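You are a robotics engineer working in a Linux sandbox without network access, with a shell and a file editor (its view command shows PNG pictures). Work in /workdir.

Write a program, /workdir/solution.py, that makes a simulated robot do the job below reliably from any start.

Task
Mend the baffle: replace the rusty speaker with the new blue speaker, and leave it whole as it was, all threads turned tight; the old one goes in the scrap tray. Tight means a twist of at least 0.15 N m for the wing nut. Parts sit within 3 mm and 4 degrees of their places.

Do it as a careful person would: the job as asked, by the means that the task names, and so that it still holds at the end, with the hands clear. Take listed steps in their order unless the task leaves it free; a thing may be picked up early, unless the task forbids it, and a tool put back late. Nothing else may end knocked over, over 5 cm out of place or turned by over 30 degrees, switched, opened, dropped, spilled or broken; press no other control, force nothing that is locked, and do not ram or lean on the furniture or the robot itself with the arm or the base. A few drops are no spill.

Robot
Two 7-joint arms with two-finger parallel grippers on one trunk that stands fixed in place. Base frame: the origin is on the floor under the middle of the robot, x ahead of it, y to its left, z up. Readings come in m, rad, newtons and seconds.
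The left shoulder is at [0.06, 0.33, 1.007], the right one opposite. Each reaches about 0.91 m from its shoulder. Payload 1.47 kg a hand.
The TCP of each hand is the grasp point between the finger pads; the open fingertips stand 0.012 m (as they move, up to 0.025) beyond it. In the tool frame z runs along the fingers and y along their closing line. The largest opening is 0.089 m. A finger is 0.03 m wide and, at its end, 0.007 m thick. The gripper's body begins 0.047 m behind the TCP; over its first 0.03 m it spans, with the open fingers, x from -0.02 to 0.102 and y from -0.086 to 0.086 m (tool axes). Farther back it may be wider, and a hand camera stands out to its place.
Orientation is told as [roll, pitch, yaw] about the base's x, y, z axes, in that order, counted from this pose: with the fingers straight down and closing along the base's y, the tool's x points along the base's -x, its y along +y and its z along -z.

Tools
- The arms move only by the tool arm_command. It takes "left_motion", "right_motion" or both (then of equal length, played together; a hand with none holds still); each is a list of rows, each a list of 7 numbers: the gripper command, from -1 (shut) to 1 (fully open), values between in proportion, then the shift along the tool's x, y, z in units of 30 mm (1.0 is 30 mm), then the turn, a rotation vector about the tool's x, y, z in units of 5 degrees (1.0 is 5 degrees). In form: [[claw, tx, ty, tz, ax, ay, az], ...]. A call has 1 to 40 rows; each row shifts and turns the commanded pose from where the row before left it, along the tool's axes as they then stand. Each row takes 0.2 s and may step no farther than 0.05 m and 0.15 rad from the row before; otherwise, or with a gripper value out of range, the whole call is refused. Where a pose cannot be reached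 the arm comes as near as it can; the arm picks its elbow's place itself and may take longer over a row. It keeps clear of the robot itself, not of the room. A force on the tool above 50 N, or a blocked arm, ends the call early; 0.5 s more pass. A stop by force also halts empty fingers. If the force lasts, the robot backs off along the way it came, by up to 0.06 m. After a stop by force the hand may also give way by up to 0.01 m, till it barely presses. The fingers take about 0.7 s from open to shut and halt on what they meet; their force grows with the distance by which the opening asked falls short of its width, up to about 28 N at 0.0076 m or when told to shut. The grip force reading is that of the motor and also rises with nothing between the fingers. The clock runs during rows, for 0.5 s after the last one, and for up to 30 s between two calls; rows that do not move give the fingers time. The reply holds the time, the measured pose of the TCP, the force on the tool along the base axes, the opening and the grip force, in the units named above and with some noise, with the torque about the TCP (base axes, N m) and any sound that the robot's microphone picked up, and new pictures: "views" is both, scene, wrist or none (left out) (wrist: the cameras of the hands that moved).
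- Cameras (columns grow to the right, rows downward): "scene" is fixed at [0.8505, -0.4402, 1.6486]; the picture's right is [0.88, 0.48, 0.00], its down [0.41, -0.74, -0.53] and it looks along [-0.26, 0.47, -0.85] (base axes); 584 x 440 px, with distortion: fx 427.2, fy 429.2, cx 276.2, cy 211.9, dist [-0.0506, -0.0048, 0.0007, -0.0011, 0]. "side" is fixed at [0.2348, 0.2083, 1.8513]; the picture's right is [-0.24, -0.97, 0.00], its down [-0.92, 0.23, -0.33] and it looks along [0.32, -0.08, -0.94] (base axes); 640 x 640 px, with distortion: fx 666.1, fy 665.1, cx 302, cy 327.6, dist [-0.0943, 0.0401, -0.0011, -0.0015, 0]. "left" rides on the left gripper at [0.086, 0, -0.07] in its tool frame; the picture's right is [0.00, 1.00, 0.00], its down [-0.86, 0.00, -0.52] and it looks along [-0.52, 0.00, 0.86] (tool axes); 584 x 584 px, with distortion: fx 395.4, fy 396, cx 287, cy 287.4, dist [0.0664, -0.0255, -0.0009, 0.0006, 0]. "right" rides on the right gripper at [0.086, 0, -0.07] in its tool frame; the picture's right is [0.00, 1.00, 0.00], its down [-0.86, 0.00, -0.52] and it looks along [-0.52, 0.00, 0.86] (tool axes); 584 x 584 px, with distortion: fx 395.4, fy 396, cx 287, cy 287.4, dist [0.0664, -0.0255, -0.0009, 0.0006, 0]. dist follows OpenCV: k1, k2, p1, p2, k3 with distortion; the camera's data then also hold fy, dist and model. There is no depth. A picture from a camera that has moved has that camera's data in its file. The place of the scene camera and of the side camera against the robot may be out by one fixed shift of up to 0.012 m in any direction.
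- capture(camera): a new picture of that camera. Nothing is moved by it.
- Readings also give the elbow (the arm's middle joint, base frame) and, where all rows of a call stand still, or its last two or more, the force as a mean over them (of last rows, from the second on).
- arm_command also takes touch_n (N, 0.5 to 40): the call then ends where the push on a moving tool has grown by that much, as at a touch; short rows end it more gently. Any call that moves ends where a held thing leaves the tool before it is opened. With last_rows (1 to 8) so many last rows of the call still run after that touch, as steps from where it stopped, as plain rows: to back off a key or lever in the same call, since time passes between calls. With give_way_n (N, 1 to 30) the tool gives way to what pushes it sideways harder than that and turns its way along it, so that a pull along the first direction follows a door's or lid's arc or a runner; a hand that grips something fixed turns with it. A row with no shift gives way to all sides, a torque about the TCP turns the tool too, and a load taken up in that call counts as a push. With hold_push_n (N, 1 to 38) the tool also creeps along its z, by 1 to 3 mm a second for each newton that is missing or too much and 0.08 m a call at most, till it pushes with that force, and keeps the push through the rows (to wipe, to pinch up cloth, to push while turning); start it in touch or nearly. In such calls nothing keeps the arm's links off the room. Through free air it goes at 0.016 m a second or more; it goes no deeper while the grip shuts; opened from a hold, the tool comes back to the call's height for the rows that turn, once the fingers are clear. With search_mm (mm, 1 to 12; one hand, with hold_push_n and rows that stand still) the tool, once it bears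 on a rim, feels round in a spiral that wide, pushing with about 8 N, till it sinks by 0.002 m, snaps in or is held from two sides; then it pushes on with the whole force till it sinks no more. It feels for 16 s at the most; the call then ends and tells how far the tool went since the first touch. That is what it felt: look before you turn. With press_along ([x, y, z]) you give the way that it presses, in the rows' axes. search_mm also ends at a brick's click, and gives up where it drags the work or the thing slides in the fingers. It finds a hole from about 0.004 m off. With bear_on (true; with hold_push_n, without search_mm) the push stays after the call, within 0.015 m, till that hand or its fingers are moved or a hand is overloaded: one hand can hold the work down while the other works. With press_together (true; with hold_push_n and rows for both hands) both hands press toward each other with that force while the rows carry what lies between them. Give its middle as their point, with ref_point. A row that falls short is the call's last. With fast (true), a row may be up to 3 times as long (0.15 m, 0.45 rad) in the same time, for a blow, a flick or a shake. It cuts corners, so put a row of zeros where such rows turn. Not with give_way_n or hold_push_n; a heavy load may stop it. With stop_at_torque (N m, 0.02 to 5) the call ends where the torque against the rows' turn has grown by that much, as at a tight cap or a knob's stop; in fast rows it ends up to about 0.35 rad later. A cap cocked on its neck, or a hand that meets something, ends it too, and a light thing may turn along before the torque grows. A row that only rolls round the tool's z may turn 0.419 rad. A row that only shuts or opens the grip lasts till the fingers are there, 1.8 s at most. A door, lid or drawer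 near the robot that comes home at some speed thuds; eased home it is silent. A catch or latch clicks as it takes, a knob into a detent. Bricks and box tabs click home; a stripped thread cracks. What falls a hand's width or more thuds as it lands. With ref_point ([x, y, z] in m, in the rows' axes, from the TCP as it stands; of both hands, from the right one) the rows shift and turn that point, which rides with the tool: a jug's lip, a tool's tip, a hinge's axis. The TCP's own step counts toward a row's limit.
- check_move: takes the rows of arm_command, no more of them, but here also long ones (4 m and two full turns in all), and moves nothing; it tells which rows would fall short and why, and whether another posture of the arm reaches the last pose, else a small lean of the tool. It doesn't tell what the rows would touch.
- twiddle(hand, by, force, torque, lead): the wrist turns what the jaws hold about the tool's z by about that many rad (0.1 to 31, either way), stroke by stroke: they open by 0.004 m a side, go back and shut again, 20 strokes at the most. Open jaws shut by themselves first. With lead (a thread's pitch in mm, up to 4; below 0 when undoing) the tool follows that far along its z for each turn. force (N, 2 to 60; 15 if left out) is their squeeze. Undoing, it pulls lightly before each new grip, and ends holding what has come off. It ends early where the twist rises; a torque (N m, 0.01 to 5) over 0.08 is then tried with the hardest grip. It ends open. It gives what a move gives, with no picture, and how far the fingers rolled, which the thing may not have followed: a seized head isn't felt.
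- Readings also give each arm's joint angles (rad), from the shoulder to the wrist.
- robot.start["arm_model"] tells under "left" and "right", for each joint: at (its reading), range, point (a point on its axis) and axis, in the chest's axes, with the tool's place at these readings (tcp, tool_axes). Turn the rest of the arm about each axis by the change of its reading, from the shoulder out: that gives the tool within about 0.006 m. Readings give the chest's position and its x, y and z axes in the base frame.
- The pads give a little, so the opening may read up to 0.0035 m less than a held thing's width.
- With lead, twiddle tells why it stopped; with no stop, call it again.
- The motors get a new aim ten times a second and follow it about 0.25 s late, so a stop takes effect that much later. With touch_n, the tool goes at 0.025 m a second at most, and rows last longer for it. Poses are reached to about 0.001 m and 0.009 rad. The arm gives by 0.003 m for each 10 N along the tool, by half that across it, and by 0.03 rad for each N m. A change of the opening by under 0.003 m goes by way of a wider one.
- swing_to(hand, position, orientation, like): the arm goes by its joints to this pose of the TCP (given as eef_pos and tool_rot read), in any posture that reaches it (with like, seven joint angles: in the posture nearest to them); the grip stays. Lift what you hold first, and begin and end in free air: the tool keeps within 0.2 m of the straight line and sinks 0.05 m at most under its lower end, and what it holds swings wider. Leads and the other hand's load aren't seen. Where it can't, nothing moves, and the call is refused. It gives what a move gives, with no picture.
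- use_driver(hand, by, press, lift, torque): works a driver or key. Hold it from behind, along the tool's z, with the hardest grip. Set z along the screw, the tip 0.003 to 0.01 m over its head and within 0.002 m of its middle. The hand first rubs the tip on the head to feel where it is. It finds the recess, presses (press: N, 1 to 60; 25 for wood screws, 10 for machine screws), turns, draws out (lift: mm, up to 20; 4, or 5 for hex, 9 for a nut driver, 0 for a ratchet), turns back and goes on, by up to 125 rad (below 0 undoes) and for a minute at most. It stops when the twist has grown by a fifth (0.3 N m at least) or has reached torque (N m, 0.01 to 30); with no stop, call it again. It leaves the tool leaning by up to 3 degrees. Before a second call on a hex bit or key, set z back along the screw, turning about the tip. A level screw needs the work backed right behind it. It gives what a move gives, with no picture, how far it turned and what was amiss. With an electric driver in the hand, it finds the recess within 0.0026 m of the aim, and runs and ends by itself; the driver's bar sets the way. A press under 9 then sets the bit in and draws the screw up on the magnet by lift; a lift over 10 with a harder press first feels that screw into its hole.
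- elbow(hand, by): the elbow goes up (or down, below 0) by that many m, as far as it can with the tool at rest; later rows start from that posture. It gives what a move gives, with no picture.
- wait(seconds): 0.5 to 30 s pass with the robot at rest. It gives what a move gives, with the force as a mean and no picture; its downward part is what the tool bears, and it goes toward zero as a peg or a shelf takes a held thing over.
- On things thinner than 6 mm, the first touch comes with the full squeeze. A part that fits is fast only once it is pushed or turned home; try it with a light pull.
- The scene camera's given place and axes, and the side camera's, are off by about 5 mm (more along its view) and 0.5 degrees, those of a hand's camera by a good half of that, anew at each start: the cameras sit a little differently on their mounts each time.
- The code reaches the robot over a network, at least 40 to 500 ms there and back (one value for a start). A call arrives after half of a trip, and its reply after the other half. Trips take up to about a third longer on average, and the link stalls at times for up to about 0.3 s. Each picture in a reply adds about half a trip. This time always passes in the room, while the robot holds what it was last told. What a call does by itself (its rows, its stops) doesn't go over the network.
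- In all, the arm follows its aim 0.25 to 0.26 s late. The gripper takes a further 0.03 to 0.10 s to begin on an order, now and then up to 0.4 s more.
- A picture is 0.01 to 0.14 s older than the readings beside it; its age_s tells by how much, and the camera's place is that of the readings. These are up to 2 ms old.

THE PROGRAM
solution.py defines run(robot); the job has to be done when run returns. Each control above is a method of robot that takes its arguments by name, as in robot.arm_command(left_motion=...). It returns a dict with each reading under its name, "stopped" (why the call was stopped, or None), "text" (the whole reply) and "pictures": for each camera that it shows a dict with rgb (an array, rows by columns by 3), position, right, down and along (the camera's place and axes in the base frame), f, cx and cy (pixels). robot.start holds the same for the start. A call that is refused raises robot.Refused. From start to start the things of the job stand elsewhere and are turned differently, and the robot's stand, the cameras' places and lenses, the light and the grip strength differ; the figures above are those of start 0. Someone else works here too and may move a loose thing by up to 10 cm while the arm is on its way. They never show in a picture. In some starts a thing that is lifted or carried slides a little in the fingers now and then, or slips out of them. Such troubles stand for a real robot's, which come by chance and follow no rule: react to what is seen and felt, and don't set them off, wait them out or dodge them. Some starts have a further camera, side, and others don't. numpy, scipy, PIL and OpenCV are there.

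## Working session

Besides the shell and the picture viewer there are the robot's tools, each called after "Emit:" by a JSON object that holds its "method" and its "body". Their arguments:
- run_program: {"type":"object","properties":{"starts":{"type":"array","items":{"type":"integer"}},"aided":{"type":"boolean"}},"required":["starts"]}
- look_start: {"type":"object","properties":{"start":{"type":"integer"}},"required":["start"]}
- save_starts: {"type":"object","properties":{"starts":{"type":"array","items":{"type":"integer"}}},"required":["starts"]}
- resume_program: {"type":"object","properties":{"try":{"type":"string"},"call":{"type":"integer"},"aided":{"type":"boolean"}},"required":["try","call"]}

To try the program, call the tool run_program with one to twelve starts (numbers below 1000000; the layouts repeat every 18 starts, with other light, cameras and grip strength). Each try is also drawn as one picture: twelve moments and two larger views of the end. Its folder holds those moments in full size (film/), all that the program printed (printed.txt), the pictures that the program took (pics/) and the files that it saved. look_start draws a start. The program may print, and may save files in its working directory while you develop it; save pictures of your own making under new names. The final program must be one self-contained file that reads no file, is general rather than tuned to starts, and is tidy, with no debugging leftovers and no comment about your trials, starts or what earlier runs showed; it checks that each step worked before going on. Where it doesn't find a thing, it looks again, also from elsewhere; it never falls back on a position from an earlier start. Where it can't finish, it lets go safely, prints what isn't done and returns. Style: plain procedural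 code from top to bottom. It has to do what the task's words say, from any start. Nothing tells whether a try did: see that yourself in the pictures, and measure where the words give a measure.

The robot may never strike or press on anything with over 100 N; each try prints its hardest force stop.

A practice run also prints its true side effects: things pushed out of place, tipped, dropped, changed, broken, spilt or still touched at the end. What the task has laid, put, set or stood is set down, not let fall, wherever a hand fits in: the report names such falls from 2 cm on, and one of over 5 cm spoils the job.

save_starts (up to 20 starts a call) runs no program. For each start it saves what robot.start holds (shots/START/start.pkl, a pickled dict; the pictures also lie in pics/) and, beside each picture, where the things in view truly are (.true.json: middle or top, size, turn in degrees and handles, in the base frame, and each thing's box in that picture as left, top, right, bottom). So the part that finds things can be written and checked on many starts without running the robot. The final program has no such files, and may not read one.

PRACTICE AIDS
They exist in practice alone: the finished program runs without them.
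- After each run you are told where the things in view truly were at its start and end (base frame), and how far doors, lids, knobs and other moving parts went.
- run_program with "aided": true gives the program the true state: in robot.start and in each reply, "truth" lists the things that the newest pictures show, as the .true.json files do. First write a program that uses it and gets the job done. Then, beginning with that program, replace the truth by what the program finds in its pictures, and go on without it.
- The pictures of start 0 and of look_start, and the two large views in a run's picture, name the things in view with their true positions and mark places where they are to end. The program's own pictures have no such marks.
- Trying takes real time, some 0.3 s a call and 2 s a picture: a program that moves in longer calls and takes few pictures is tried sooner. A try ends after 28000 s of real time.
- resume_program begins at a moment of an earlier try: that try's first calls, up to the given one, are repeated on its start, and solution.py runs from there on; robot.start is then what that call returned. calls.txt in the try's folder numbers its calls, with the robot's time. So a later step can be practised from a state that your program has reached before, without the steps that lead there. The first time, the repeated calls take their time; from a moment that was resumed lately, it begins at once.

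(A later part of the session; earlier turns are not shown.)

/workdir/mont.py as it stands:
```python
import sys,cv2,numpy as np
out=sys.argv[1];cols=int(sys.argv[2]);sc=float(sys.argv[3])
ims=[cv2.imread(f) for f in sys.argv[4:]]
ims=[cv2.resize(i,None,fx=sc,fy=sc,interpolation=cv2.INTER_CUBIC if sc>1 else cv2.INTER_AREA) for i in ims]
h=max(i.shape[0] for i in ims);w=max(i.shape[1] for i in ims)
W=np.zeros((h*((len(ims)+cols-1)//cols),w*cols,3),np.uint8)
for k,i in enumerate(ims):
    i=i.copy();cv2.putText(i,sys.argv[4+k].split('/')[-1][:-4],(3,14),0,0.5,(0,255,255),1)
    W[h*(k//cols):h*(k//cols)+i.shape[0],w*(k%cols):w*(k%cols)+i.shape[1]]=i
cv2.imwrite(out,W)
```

```bash
cd /workdir; grep -n -v -E '^(half|ik).* gf [0-9]+$' runs/007_start0/log.txt | sed -n '58,125p' | cut -c1-200 | grep -v -E ':go t.* F (-?[01]\.[0-9] ){3}T.* gf [0-9]+$'; ls runs/007_start0/*.png | xargs -n1 basename | tr '\n' ' '
```

```text
101:down t288 p 643.1 84.9 797.3 yaw 1.35 F -0.4 -0.5 0.4 T 0.03 -0.03 -0.01 op 11.7 gf 28 stopped in row 7 (left hand): the force on the tool changed by as much as was asked; the commanded pose now l
102:grip t289 p 643.1 84.9 797.2 yaw 1.35 F 0.2 -0.2 -0.5 T 0.01 0.00 0.03 op 24.1 gf 0
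104:    nut [0.643, 0.084, 0.777] -100.0 0 [0.77, 0.784]
109:grip t295 p 537.7 147.2 807.0 yaw 1.35 F -0.2 0.1 0.4 T 0.02 0.00 0.00 op 8.3 gf 0
124:grip t368 p 537.9 145.3 813.7 yaw 1.35 F 0.3 -0.4 -0.4 T -0.01 -0.02 -0.03 op 22.1 gf 0
126:grip t370 p 537.9 145.3 805.6 yaw 1.35 F 2.0 -0.5 0.3 T -0.02 -0.02 0.01 op 11.9 gf 29
127:pull t371 p 538.5 145.8 819.4 yaw 1.35 F -0.2 0.9 0.5 T -0.02 -0.02 0.04 op 11.9 gf 28
128:    nut [0.538, 0.145, 0.801] -109.0 0 [0.794, 0.808]
132:down t376 p 552.6 106.8 795.4 yaw 1.35 F -0.1 -0.3 0.7 T 0.00 0.01 0.01 op 11.9 gf 28 stopped in row 7 (left hand): the force on the tool changed by as much as was asked; the commanded pose now li
133:grip t377 p 552.6 106.8 795.3 yaw 1.35 F -0.3 -1.3 -1.2 T 0.03 0.01 0.01 op 24.5 gf 0
135:    nut [0.553, 0.106, 0.777] -109.0 0 [0.77, 0.784]
144:grip t392 p 537.0 216.4 804.0 yaw 1.35 F 1.8 -0.9 -0.2 T -0.14 -0.06 -0.10 op 3.0 gf 25
145:lift t396 p 537.3 216.7 822.6 yaw 1.35 F 3.3 -2.7 -2.6 T 0.07 0.25 0.02 op 3.1 gf 25
146:     clamp ring [0.62, 0.198, 0.797] -103.0 3 [0.781, 0.813]
147:go t398 p 538.2 217.9 898.8 yaw 1.35 F -0.5 0.6 -2.6 T 0.04 0.15 0.01 op 3.1 gf 26
148:     clamp ring [0.621, 0.199, 0.875] -103.0 2 [0.861, 0.888]
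151:     clamp ring [0.616, 0.717, 0.768] -103.0 1 [0.755, 0.781]
152:down t410 p 532.2 737.1 772.7 yaw 1.34 F -0.2 -0.4 -2.0 T 0.06 0.06 -0.03 op 2.7 gf 26 stopped in row 12 (left hand): the force on the tool changed by as much as was asked; the commanded pose now 
153:grip t411 p 532.3 737.1 773.0 yaw 1.34 F 0.6 0.4 -0.5 T -0.01 -0.01 0.02 op 19.9 gf 0
156:     clamp ring [0.616, 0.718, 0.751] -103.0 0 [0.74, 0.762]
164:grip t429 p 621.0 196.7 838.5 yaw 2.91 F 0.7 0.3 -0.3 T -0.16 0.04 0.06 op 51.9 gf 28
165:lift t432 p 621.6 195.9 859.8 yaw 2.91 F -0.4 0.0 -5.6 T 0.01 -0.01 0.02 op 51.9 gf 27
167:     rusty speaker [0.616, 0.198, 0.808] -106.0 3 [0.763, 0.854]
168:go t434 p 619.6 201.6 930.8 yaw 2.91 F 0.2 1.0 -0.2 T -0.16 0.04 0.02 op 0.2 gf 20 stopped in row 2 (left hand): the held thing left the tool; the commanded pose is now the measured one
170:down t444 p 618.5 713.2 798.6 yaw 2.91 F -0.5 -1.0 0.0 T -0.01 0.04 -0.01 op 0.2 gf 20
171:grip t445 p 618.4 713.3 798.3 yaw 2.91 F 0.6 0.5 -0.1 T -0.01 0.00 -0.01 op 88.8 gf 0
film.png h0.png h1.png h2.png h3.png n0.png n1.png n2.png n3.png p0.png p1.png p2.png p3.png r0.png r1.png r2.png r3.png r3s.png r4.png r5.png s0.png v0.png v1.png v2.png v3.png v4.png v5.png v6.png v7.png w0.png w1.png w2.png w3.png x0.png x1.png x2.png x3.png y0.png y1.png y2.png y3.png y4.png y5.png y6.png y7.png z0.png z1.png z2.png z3.png 
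```

```bash
cd /workdir; R=runs/007_start9; python3 mont.py pics/t.png 3 1 $R/v1.png $R/w1.png $R/x1.png $R/y1.png $R/y5.png $R/r5.png $R/p1.png $R/r2.png $R/r3.png
```

```text
(no output)
```

View /workdir/pics/t.png

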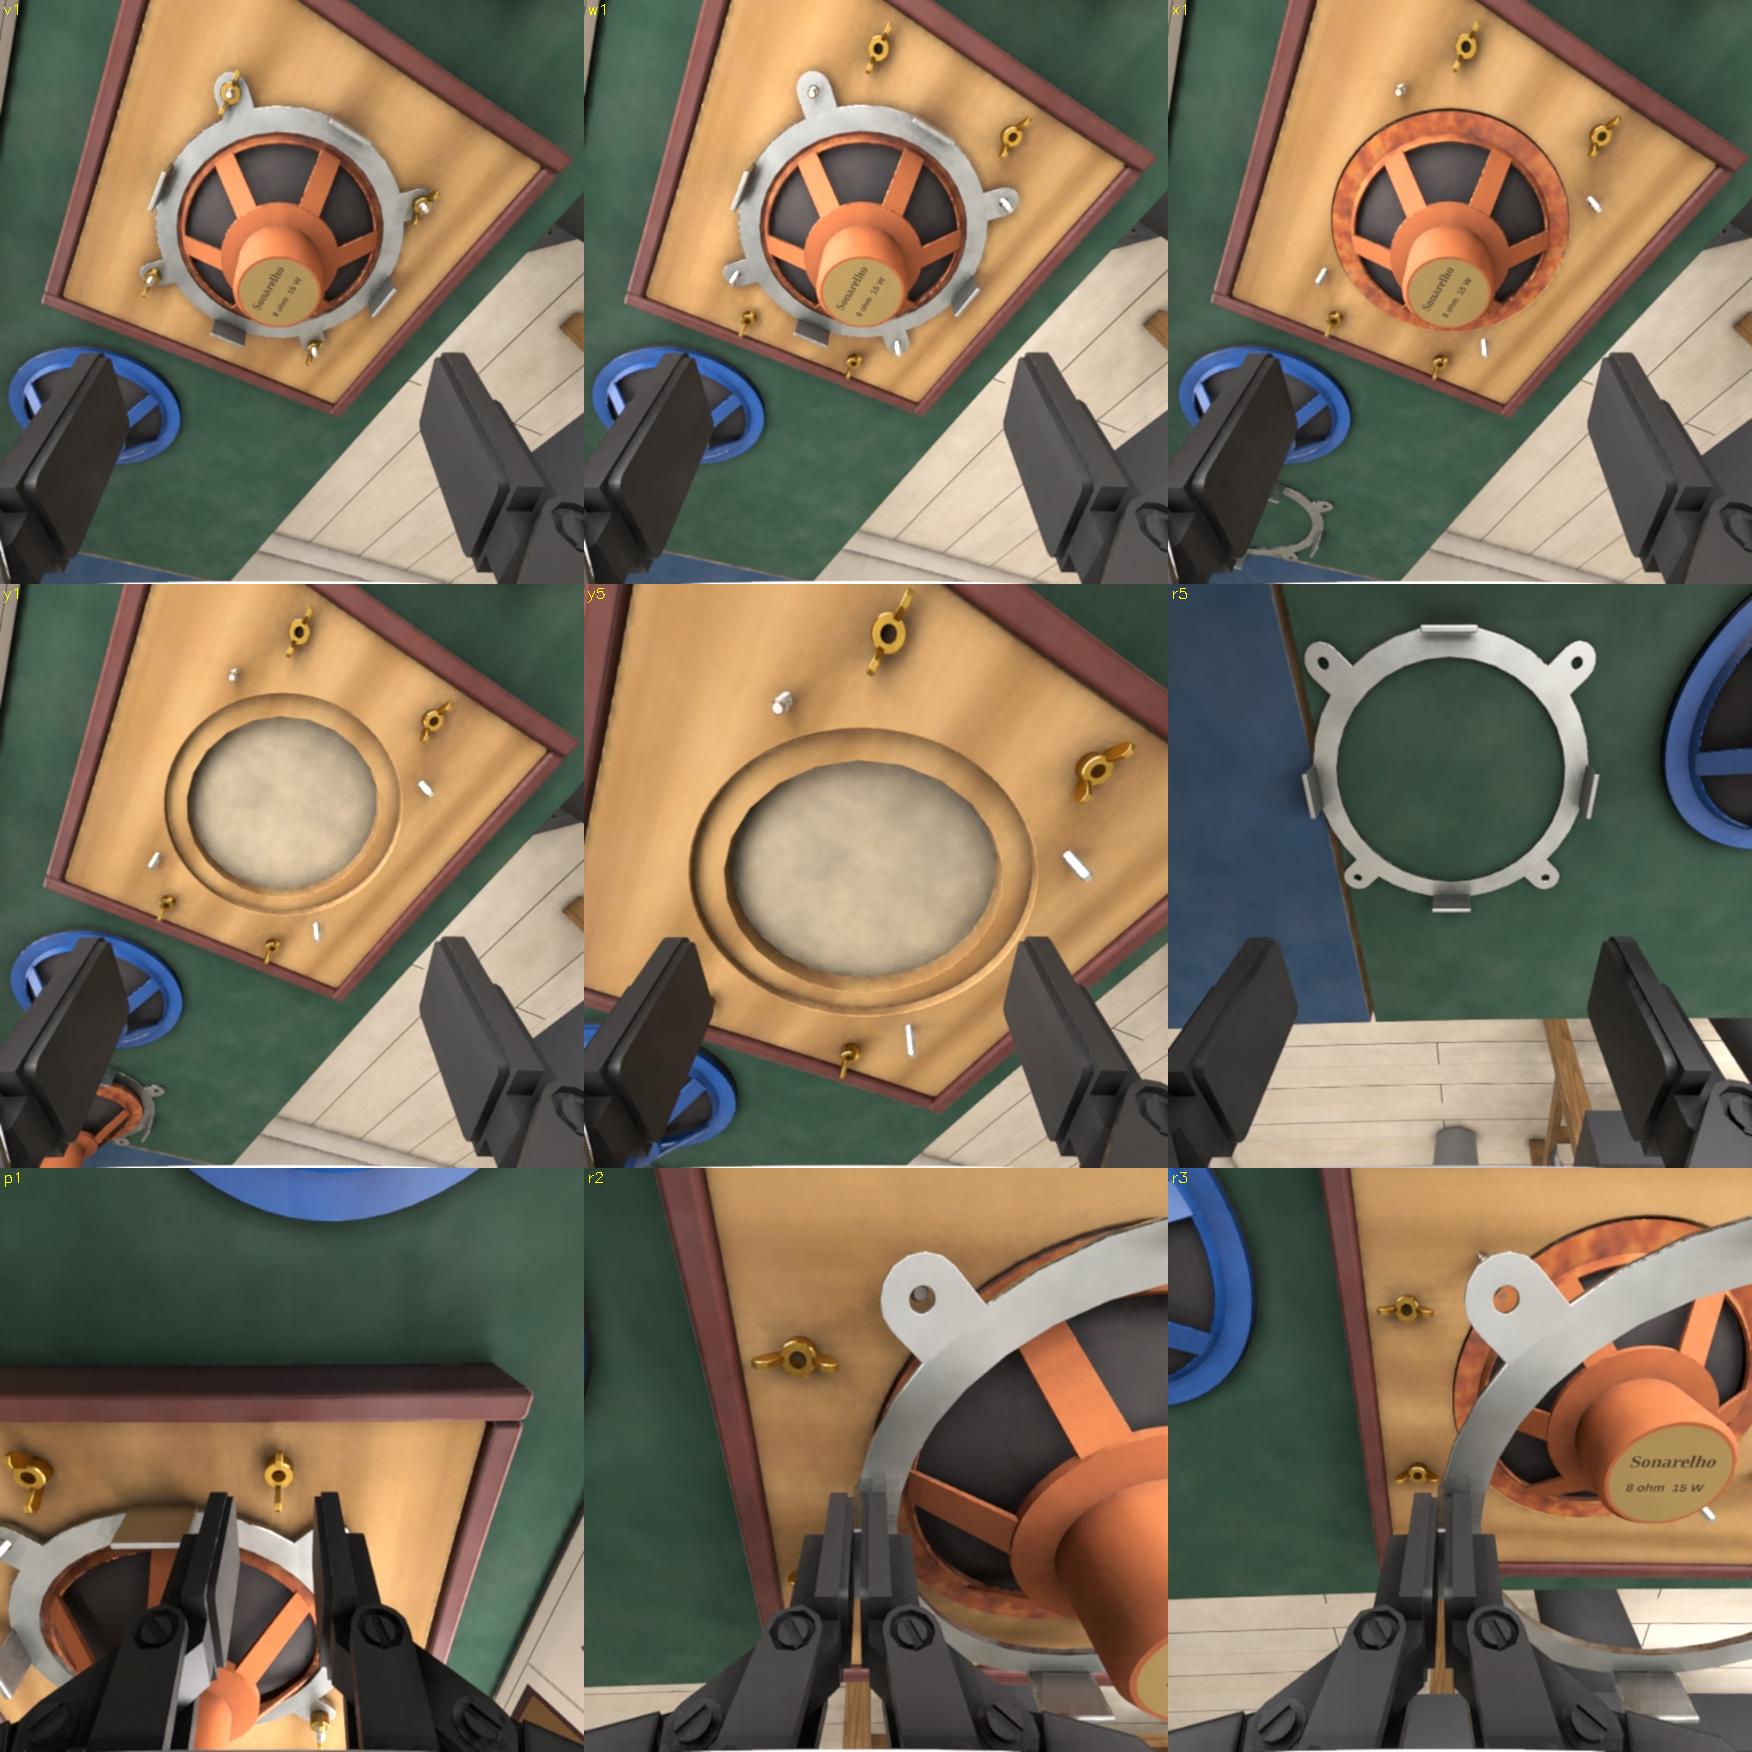

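```bash
cd /workdir && ls && cat lib0.py && cat body.py
```

```text
body.py
lib0.py
mont.py
pics
runs
shots
solution.py
start0
summ.py
import numpy as np, cv2, pickle
from scipy.spatial.transform import Rotation as Rot
R0=np.diag([-1.,1.,-1.])
def rot(rpy): return Rot.from_euler('xyz',rpy).as_matrix()@R0
def rpy_of(R): return Rot.from_matrix(R@R0).as_euler('xyz')
def down(yaw,pitch=0.): return rot([0,pitch,yaw])
_log=open('log.txt','w')
def print(*a):
    _log.write(' '.join(str(x) for x in a)+'\n');_log.flush()
class S: pass
st=S(); st.n=0; st.grip={'left':1.,'right':1.}
def pose(h): return np.array(st.r[h+'_eef_pos']),rot(st.r[h+'_tool_rot'])
def rows_to(p0,R0_,p1,R1,g,step=0.03,ang=0.12):
    rv=Rot.from_matrix(R0_.T@R1).as_rotvec()
    n=int(max(1,np.ceil(np.linalg.norm(p1-p0)/step),np.ceil(np.linalg.norm(rv)/ang)))
    rows=[];R=R0_.copy();dR=Rot.from_rotvec(rv/n).as_matrix()
    for i in range(n):
        rows.append([g,*(R.T@(p1-p0)/n/0.03),*(rv/n/np.radians(5))]);R=R@dR
    return [[float(v) for v in r] for r in rows]
def note(r,tag=''):
    st.r=r
    print('---',tag); print(r['text'])
    return r
def brief(r,h,tag=''):
    st.r=r
    extra=[l for l in r['text'].split('\n') if not l.startswith(('left_','right_','chest','time','left joints allow','right joints allow'))]
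    p,R=pose(h);cp,cR=st.cmd[h]
    print(tag,'t',r['time'],'p',r[h+'_eef_pos'],'e',((p-cp)*1000).round(1),'er',Rot.from_matrix(R@cR.T).as_rotvec().round(3),'F',r[h+'_wrist_force'],'T',r[h+'_ft_torque'],'op',r[h+'_opening'],'gf',r[h+'_grasp_force'],'j',np.round(r[h+'_joint angles'],2),'|',extra)
    return r
def play(h,rows,tag='',**kw):
    while rows:
        part=[[float(v) for v in x] for x in rows[:40]];rows=rows[40:]
        r=st.robot.arm_command(**{h+'_motion':part},**kw)
        p,R=st.cmd[h]
        for x in part:
            p=p+R@np.array(x[1:4])*0.03;R=R@Rot.from_rotvec(np.radians(5)*np.array(x[4:])).as_matrix()
        st.cmd[h]=(p,R);st.grip[h]=part[-1][0]
        brief(r,h,tag)
        if r['stopped'] or 'out of reach' in r['text'] or 'hold_push_n' in kw:
            st.cmd[h]=pose(h)
        if r['stopped']:break
    return r
def move(h,p,R,g=None,step=0.03,tag='',hold=0,**kw):
    if g is None:g=st.grip[h]
    p0,Rc=st.cmd[h]
    return play(h,rows_to(p0,Rc,np.array(p,float),R,g,step)+[[g,0,0,0,0,0,0]]*hold,tag,**kw)
def grip(h,g,n=1,tag='grip',**kw):
    st.grip[h]=g
    return brief(st.robot.arm_command(**{h+'_motion':[[g,0,0,0,0,0,0]]*n},**kw),h,tag)
def gcmd(w): return float(np.clip(2*w/0.089-1,-1,1))
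def snap(cam,name):
    r=st.robot.capture(camera=cam)
    p=r['pictures'][cam]
    pickle.dump({'pic':p,'r':{k:v for k,v in r.items() if k!='pictures'},'last':{k:v for k,v in st.r.items() if k!='pictures'}},open(f'{name}.pkl','wb'))
    cv2.imwrite(f'{name}.png',p['rgb'][...,::-1])
    return r
def init(robot):
    st.robot=robot;st.r=robot.start;st.cmd={h:pose(h) for h in ('left','right')}
def truth(name,r=None):
    out=[]
    t=(r or st.robot.start)['truth']
    return t
def fk(m,q,chest):
    R=np.eye(3);t=np.zeros(3);pts=[];axs=[]
    for p,a,d in zip(np.array(m['point']),np.array(m['axis']),np.asarray(q)-np.array(m['at'])):
        a=a/np.linalg.norm(a)
        pts.append(R@p+t+chest);axs.append(R@a)
        Rj=Rot.from_rotvec(a*d).as_matrix()
        t=t+R@(p-Rj@p);R=R@Rj
    return R@np.array(m['tcp'])+t+chest,R@np.array(m['tool_axes']).T,np.array(pts),np.array(axs)
def ik(h,p,R,model=None,chest=np.array([0,0,1.007])):
    m=(model or st.robot.start['arm_model'])[h]
    s=1 if h=='left' else -1
    az=np.arctan2(p[1]-s*0.33,p[0]-0.06)
    yaw=np.arctan2(-R[1,0],-R[0,0])
    q=np.array([-s*az,0.7,0,1.2,0,1.2,(s*(yaw-az))%(2*np.pi)-np.pi])
    for i in range(60):
        pp,RR,pts,axs=fk(m,q,chest)
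        e=np.r_[p-pp,0.3*Rot.from_matrix(R@RR.T).as_rotvec()]
        if np.linalg.norm(e)<1e-5:break
        J=np.r_[np.cross(axs,pp-pts).T,0.3*axs.T];J[:,2]=0
        q+=J.T@np.linalg.solve(J@J.T+1e-4*np.eye(6),e)*min(1,0.1/np.linalg.norm(e))
    return q,np.linalg.norm(e)
def swing(h,p,R,tag='swing'):
    q,e=ik(h,np.array(p,float),R)
    print('ik',q.round(2),e);st.cmd[h]=(np.array(p,float),R)
    return brief(st.robot.swing_to(hand=h,position=[float(v) for v in p],orientation=[float(v) for v in rpy_of(R)],like=[float(v) for v in q]),h,tag)

def find(name,r=None):
    return [t for t in (r or st.robot.start)['truth'] if t['name']==name]
def show(r,names=('wing nut',)):
    for t in r['truth']:
        if t['name'] in names: print('    ',t['name'],t['centre'],t['yaw'],t['tilt'],t['foot_top_z'])

def nuts_true():
    ns=np.array([t['centre'][:2] for t in find('wing nut')])
    b=find('baffle board')[0];c=np.array(b['centre'][:2]);y=np.radians(b['yaw'])
    return ns,c,y
def shownut(r,n):
    for t in r['truth']:
        if t['name']=='wing nut' and np.linalg.norm(np.array(t['centre'][:2])-n)<0.04:
            print('    nut',t['centre'],t['yaw'],t['tilt'],t['foot_top_z']);return t

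def Rz(a): return Rot.from_rotvec([0,0,a]).as_matrix()
def path(h,steps,tag='',**kw):
    p,R=st.cmd[h];p=np.round(p,4);rows=[]
    for g,p1,R1 in steps:
        p1=np.round(p1,4)
        rows.append([g,*(R.T@(p1-p)/0.03),*(Rot.from_matrix(R.T@R1).as_rotvec()/np.radians(5))]);p,R=p1,R1
    return play(h,rows,tag,**kw)
def move(h,p,R,g=None,step=0.03,tag='',hold=0,**kw):
    if g is None:g=st.grip[h]
    p0,Rc=st.cmd[h];p=np.array(p,float)
    rv=Rot.from_matrix(Rc.T@R).as_rotvec()
    n=int(max(1,np.ceil(np.linalg.norm(p-p0)/step),np.ceil(np.linalg.norm(rv)/0.12)))
    return path(h,[(g,p0+(p-p0)*k/n,Rc@Rot.from_rotvec(rv*k/n).as_matrix()) for k in range(1,n+1)]+[(g,p,R)]*hold,tag,**kw)
def settle(h,p,tol=0.0003,n=4):
    for i in range(n):
        e=np.array(p)-pose(h)[0];e[2]=0
        if np.linalg.norm(e)<tol:return
        move(h,st.cmd[h][0]+0.7*e,st.cmd[h][1],tag='settle')
def halfsteps(p,R,sg,dz,gs,go):
    p=np.array(p);u=np.array([0,0,1.])
    s=[(gs,p+u*dz*k/7,Rz(sg*np.pi*k/7)@R) for k in range(1,8)]
    p=p+u*dz
    s+=[(go,p+u*0.0001,Rz(sg*np.pi)@R)]+[(go,p,Rz(sg*np.pi*k/7)@R) for k in range(6,-1,-1)]+[(gs,p+u*0.0001,R)]
    return s
def brief(r,h,tag=''):
    st.r=r
    extra=[l[:150] for l in r['text'].split('\n') if not l.startswith(('left_','right_','chest','time','left joints allow','right joints allow'))]
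    p,R=pose(h);cp,cR=st.cmd[h]
    f=lambda v,n:' '.join('%.*f'%(n,x) for x in v)
    print(tag,'t%.0f'%r['time'],'p',f(p*1000,1),'yaw %.2f'%r[h+'_tool_rot'][2],'F',f(r[h+'_wrist_force'],1),'T',f(r[h+'_ft_torque'],2),'op %.1f'%(r[h+'_opening']*1000),'gf %.0f'%r[h+'_grasp_force'],*extra)
    return r
U=np.array([0,0,1.])
def yaw_of(R): return np.arctan2(-R[1,0],-R[0,0])
def wrap(a): return (a+np.pi)%(2*np.pi)-np.pi
def azim(h,p): return np.arctan2(p[1]-(0.33 if h=='left' else -0.33),p[0]-0.06)
def j7(h,p,yaw): return wrap(yaw-azim(h,p)-np.pi)
def go(h,p,yaw,g=None,step=0.04,tag='go',tilt=0.,**kw):
    if g is None:g=st.grip[h]
    p0,Rc=st.cmd[h];p=np.array(p,float)
    y0=yaw_of(Rc);a0=azim(h,p0)+np.pi+j7(h,p0,y0);a1=azim(h,p)+np.pi+j7(h,p,yaw)
    T0=Rot.from_matrix(down(y0).T@Rc).as_rotvec();T1=np.array([0,tilt,0])
    n=int(max(1,np.ceil(np.linalg.norm(p-p0)/step),np.ceil(abs(a1-a0)/0.35),np.ceil(np.linalg.norm(T1-T0)/0.1)))
    return path(h,[(g,p0+(p-p0)*k/n,down(a0+(a1-a0)*k/n)@Rot.from_rotvec(T0+(T1-T0)*k/n).as_matrix()) for k in range(1,n+1)],tag,fast=True,**kw)
def best(h,p,yaw,want=0.,per=np.pi):
    return min((yaw+k*per for k in range(4)),key=lambda y:abs(j7(h,p,y)-want))
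SW=np.pi+0.3
def strokes(h,n,z,y0,sg,count):
    gs,gO=gcmd(0.008),gcmd(0.036)
    for i in range(count):
        z+=sg*0.0004;p=np.array([*n,z])
        s=[(gs,p,down(y0+sg*SW*k/8)) for k in range(1,9)]+[(gO,p+U*0.0001,down(y0+sg*SW))]+[(gO,p,down(y0+sg*SW*k/8)) for k in range(7,-1,-1)]+[(gO,p+U*0.0001,down(y0)),(gs,p,down(y0))]
        r=path(h,s,'half',fast=True)
        if r['stopped']:
            go(h,p,yaw_of(st.cmd[h][1]),g=gO);go(h,p,y0);grip(h,gs)
    return z
def run(robot):
    init(robot);h='left'
    ns,c,y=nuts_true();y+=np.pi/2
    var={0.197:0,0.154:1,0.144:2,0.23:3}[c[1]]
    B=Rz(y)[:2,:2]
    gs,gO=gcmd(0.008),gcmd(0.036)
    ALL=('wing nut','clamp ring','rusty speaker','blue speaker','baffle board')
    if var==3:
        n=ns[np.argmin(np.linalg.norm(ns-[0.06,0.33],axis=1))]
        y0=best(h,n,y+np.pi/2,1.6)
        swing(h,[*n,0.9],down(y0));move(h,[*n,0.83],down(y0),g=gO);move(h,[*n,0.808],down(y0));grip(h,gs)
        for i in range(40):
            r=move(h,[*n,0.808],down(y0-0.08*(i+1)),tag='more',hold=3)
            if i%4==3:shownut(snap(h,'f'),n)
            if r['stopped'] or 'crack' in r['text']:break
        return
    swing('right',[0.4,-0.3,1.05],down(np.pi))
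    def views(name,zs=(0.96,)):
        k=0
        for z in zs:
          for a in (-2.3,-0.8,0.8,2.3):
            yw=azim(h,c)+np.pi+a
            go(h,[*(c-0.03*np.array([np.cos(yw),np.sin(yw)])),z],yw,g=1)
            snap(h,'%s%d'%(name,k));k+=1
    swing(h,[*c,0.98],down(azim(h,c)+np.pi-2.3))
    views('v',(0.96,0.90))
    for k,(sx,sy) in enumerate(((-1,1),(1,1),(1,-1),(-1,-1))):
        n=c+B@np.array([sx,sy])*0.0693;n=ns[np.argmin(np.linalg.norm(ns-n,axis=1))]
        y0=best(h,n,y+np.pi/2,-1.6)
        go(h,[*n,0.87],y0,g=gO);go(h,[*n,0.83],y0);snap(h,'n%d'%k);go(h,[*n,0.808],y0);grip(h,gs)
        z=strokes(h,n,0.808,y0,1,14)
        grip(h,gcmd(0.022));go(h,[*n,0.8060],y0);grip(h,-1)
        move(h,[*n,0.82],down(y0),step=0.003,tag='pull',touch_n=5)
        shownut(snap(h,'h%d'%k),n)
        s=c+B@np.array([sx*0.047,sy*0.104]);ys=y-sy*np.pi/2
        go(h,[*n,0.826],y0);go(h,[*s,0.826],ys);go(h,[*s,0.805],ys)
        move(h,[*s,0.78],down(ys),step=0.002,tag='down',touch_n=2)
        grip(h,gcmd(0.024));go(h,[*s,0.83],ys)
        shownut(snap(h,'p%d'%k),s)
        go(h,[*s,0.87],ys)
    views('w')
    t=c+B@np.array([-0.086,0]) if var!=1 else c+B@np.array([0,0.086])
    yt=best(h,t,y+np.pi/2 if var!=1 else y)
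    go(h,[*t,0.88],yt,g=gcmd(0.02));go(h,[*t,0.83],yt);snap(h,'r0');go(h,[*t,0.803],yt);grip(h,-1);snap(h,'r1')
    move(h,[*t,0.825],down(yt),step=0.002,tag='lift',touch_n=8,hold=3);show(snap(h,'r2'),('clamp ring',))
    go(h,[*t,0.90],yt,step=0.015);show(snap(h,'r3'),('clamp ring',));snap('scene','r3s')
    b=np.array(find('blue speaker')[0]['centre'][:2])
    d=b+np.array([-0.03,0.21])-c
    go(h,[*(t+d),0.90],yt,step=0.02);go(h,[*(t+d),0.79],yt,step=0.02);show(snap(h,'r4'),('clamp ring',))
    move(h,[*(t+d),0.76],down(yt),step=0.002,tag='down',touch_n=3);grip(h,gcmd(0.02));go(h,[*(t+d),0.83],yt)
    go(h,[*(c+d),0.92],yt,g=1);show(snap(h,'r5'),('clamp ring',))
    go(h,[*c,0.96],yt)
    views('x')
    yc=azim(h,c)+np.pi
    go(h,[*c,0.9],yc);go(h,[*c,0.838],yc);grip(h,-1)
    move(h,[*c,0.86],down(yc),step=0.002,tag='lift',touch_n=15,hold=3);go(h,[*c,0.93],yc);show(snap(h,'s0'),ALL[2:3])
    T=np.array(find('scrap tray')[0]['centre'][:2])
    if var==2:
        go(h,[*(T+[0,0.015]),0.88],azim(h,T)+np.pi,step=0.02);snap(h,'s1')
        p,R=st.cmd[h];move(h,[*p[:2],0.83],R);move(h,[*p[:2],0.80],R,step=0.002,touch_n=4,tag='down');grip(h,1);move(h,[*p[:2],0.93],R);show(snap(h,'s2'),ALL[2:3])
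    else:
        go(h,[*(c+d),0.93],yc,step=0.02);go(h,[*(c+d),0.84],yc);move(h,[*(c+d),0.80],down(yc),step=0.002,touch_n=4,tag='down');grip(h,1);go(h,[*(c+d),0.96],yc)
    go(h,[*c,0.96],yc)
    views('y',(0.96,0.86))
    go(h,[*(c+B@[-0.06,0]),0.86],y+np.pi,g=-1)
    for k,off in enumerate(([-0.105,0],[-0.131,0],[-0.0,0.0])):
        p=c+B@np.array(off);go(h,[*p,0.83],y+np.pi/2);go(h,[*p,0.805],y+np.pi/2);move(h,[*p,0.77],down(y+np.pi/2),step=0.002,touch_n=2,tag='probe');go(h,[*p,0.83],y+np.pi/2)
    go(h,[*c,0.95],yc,g=1)
    c=b;views('z')
```

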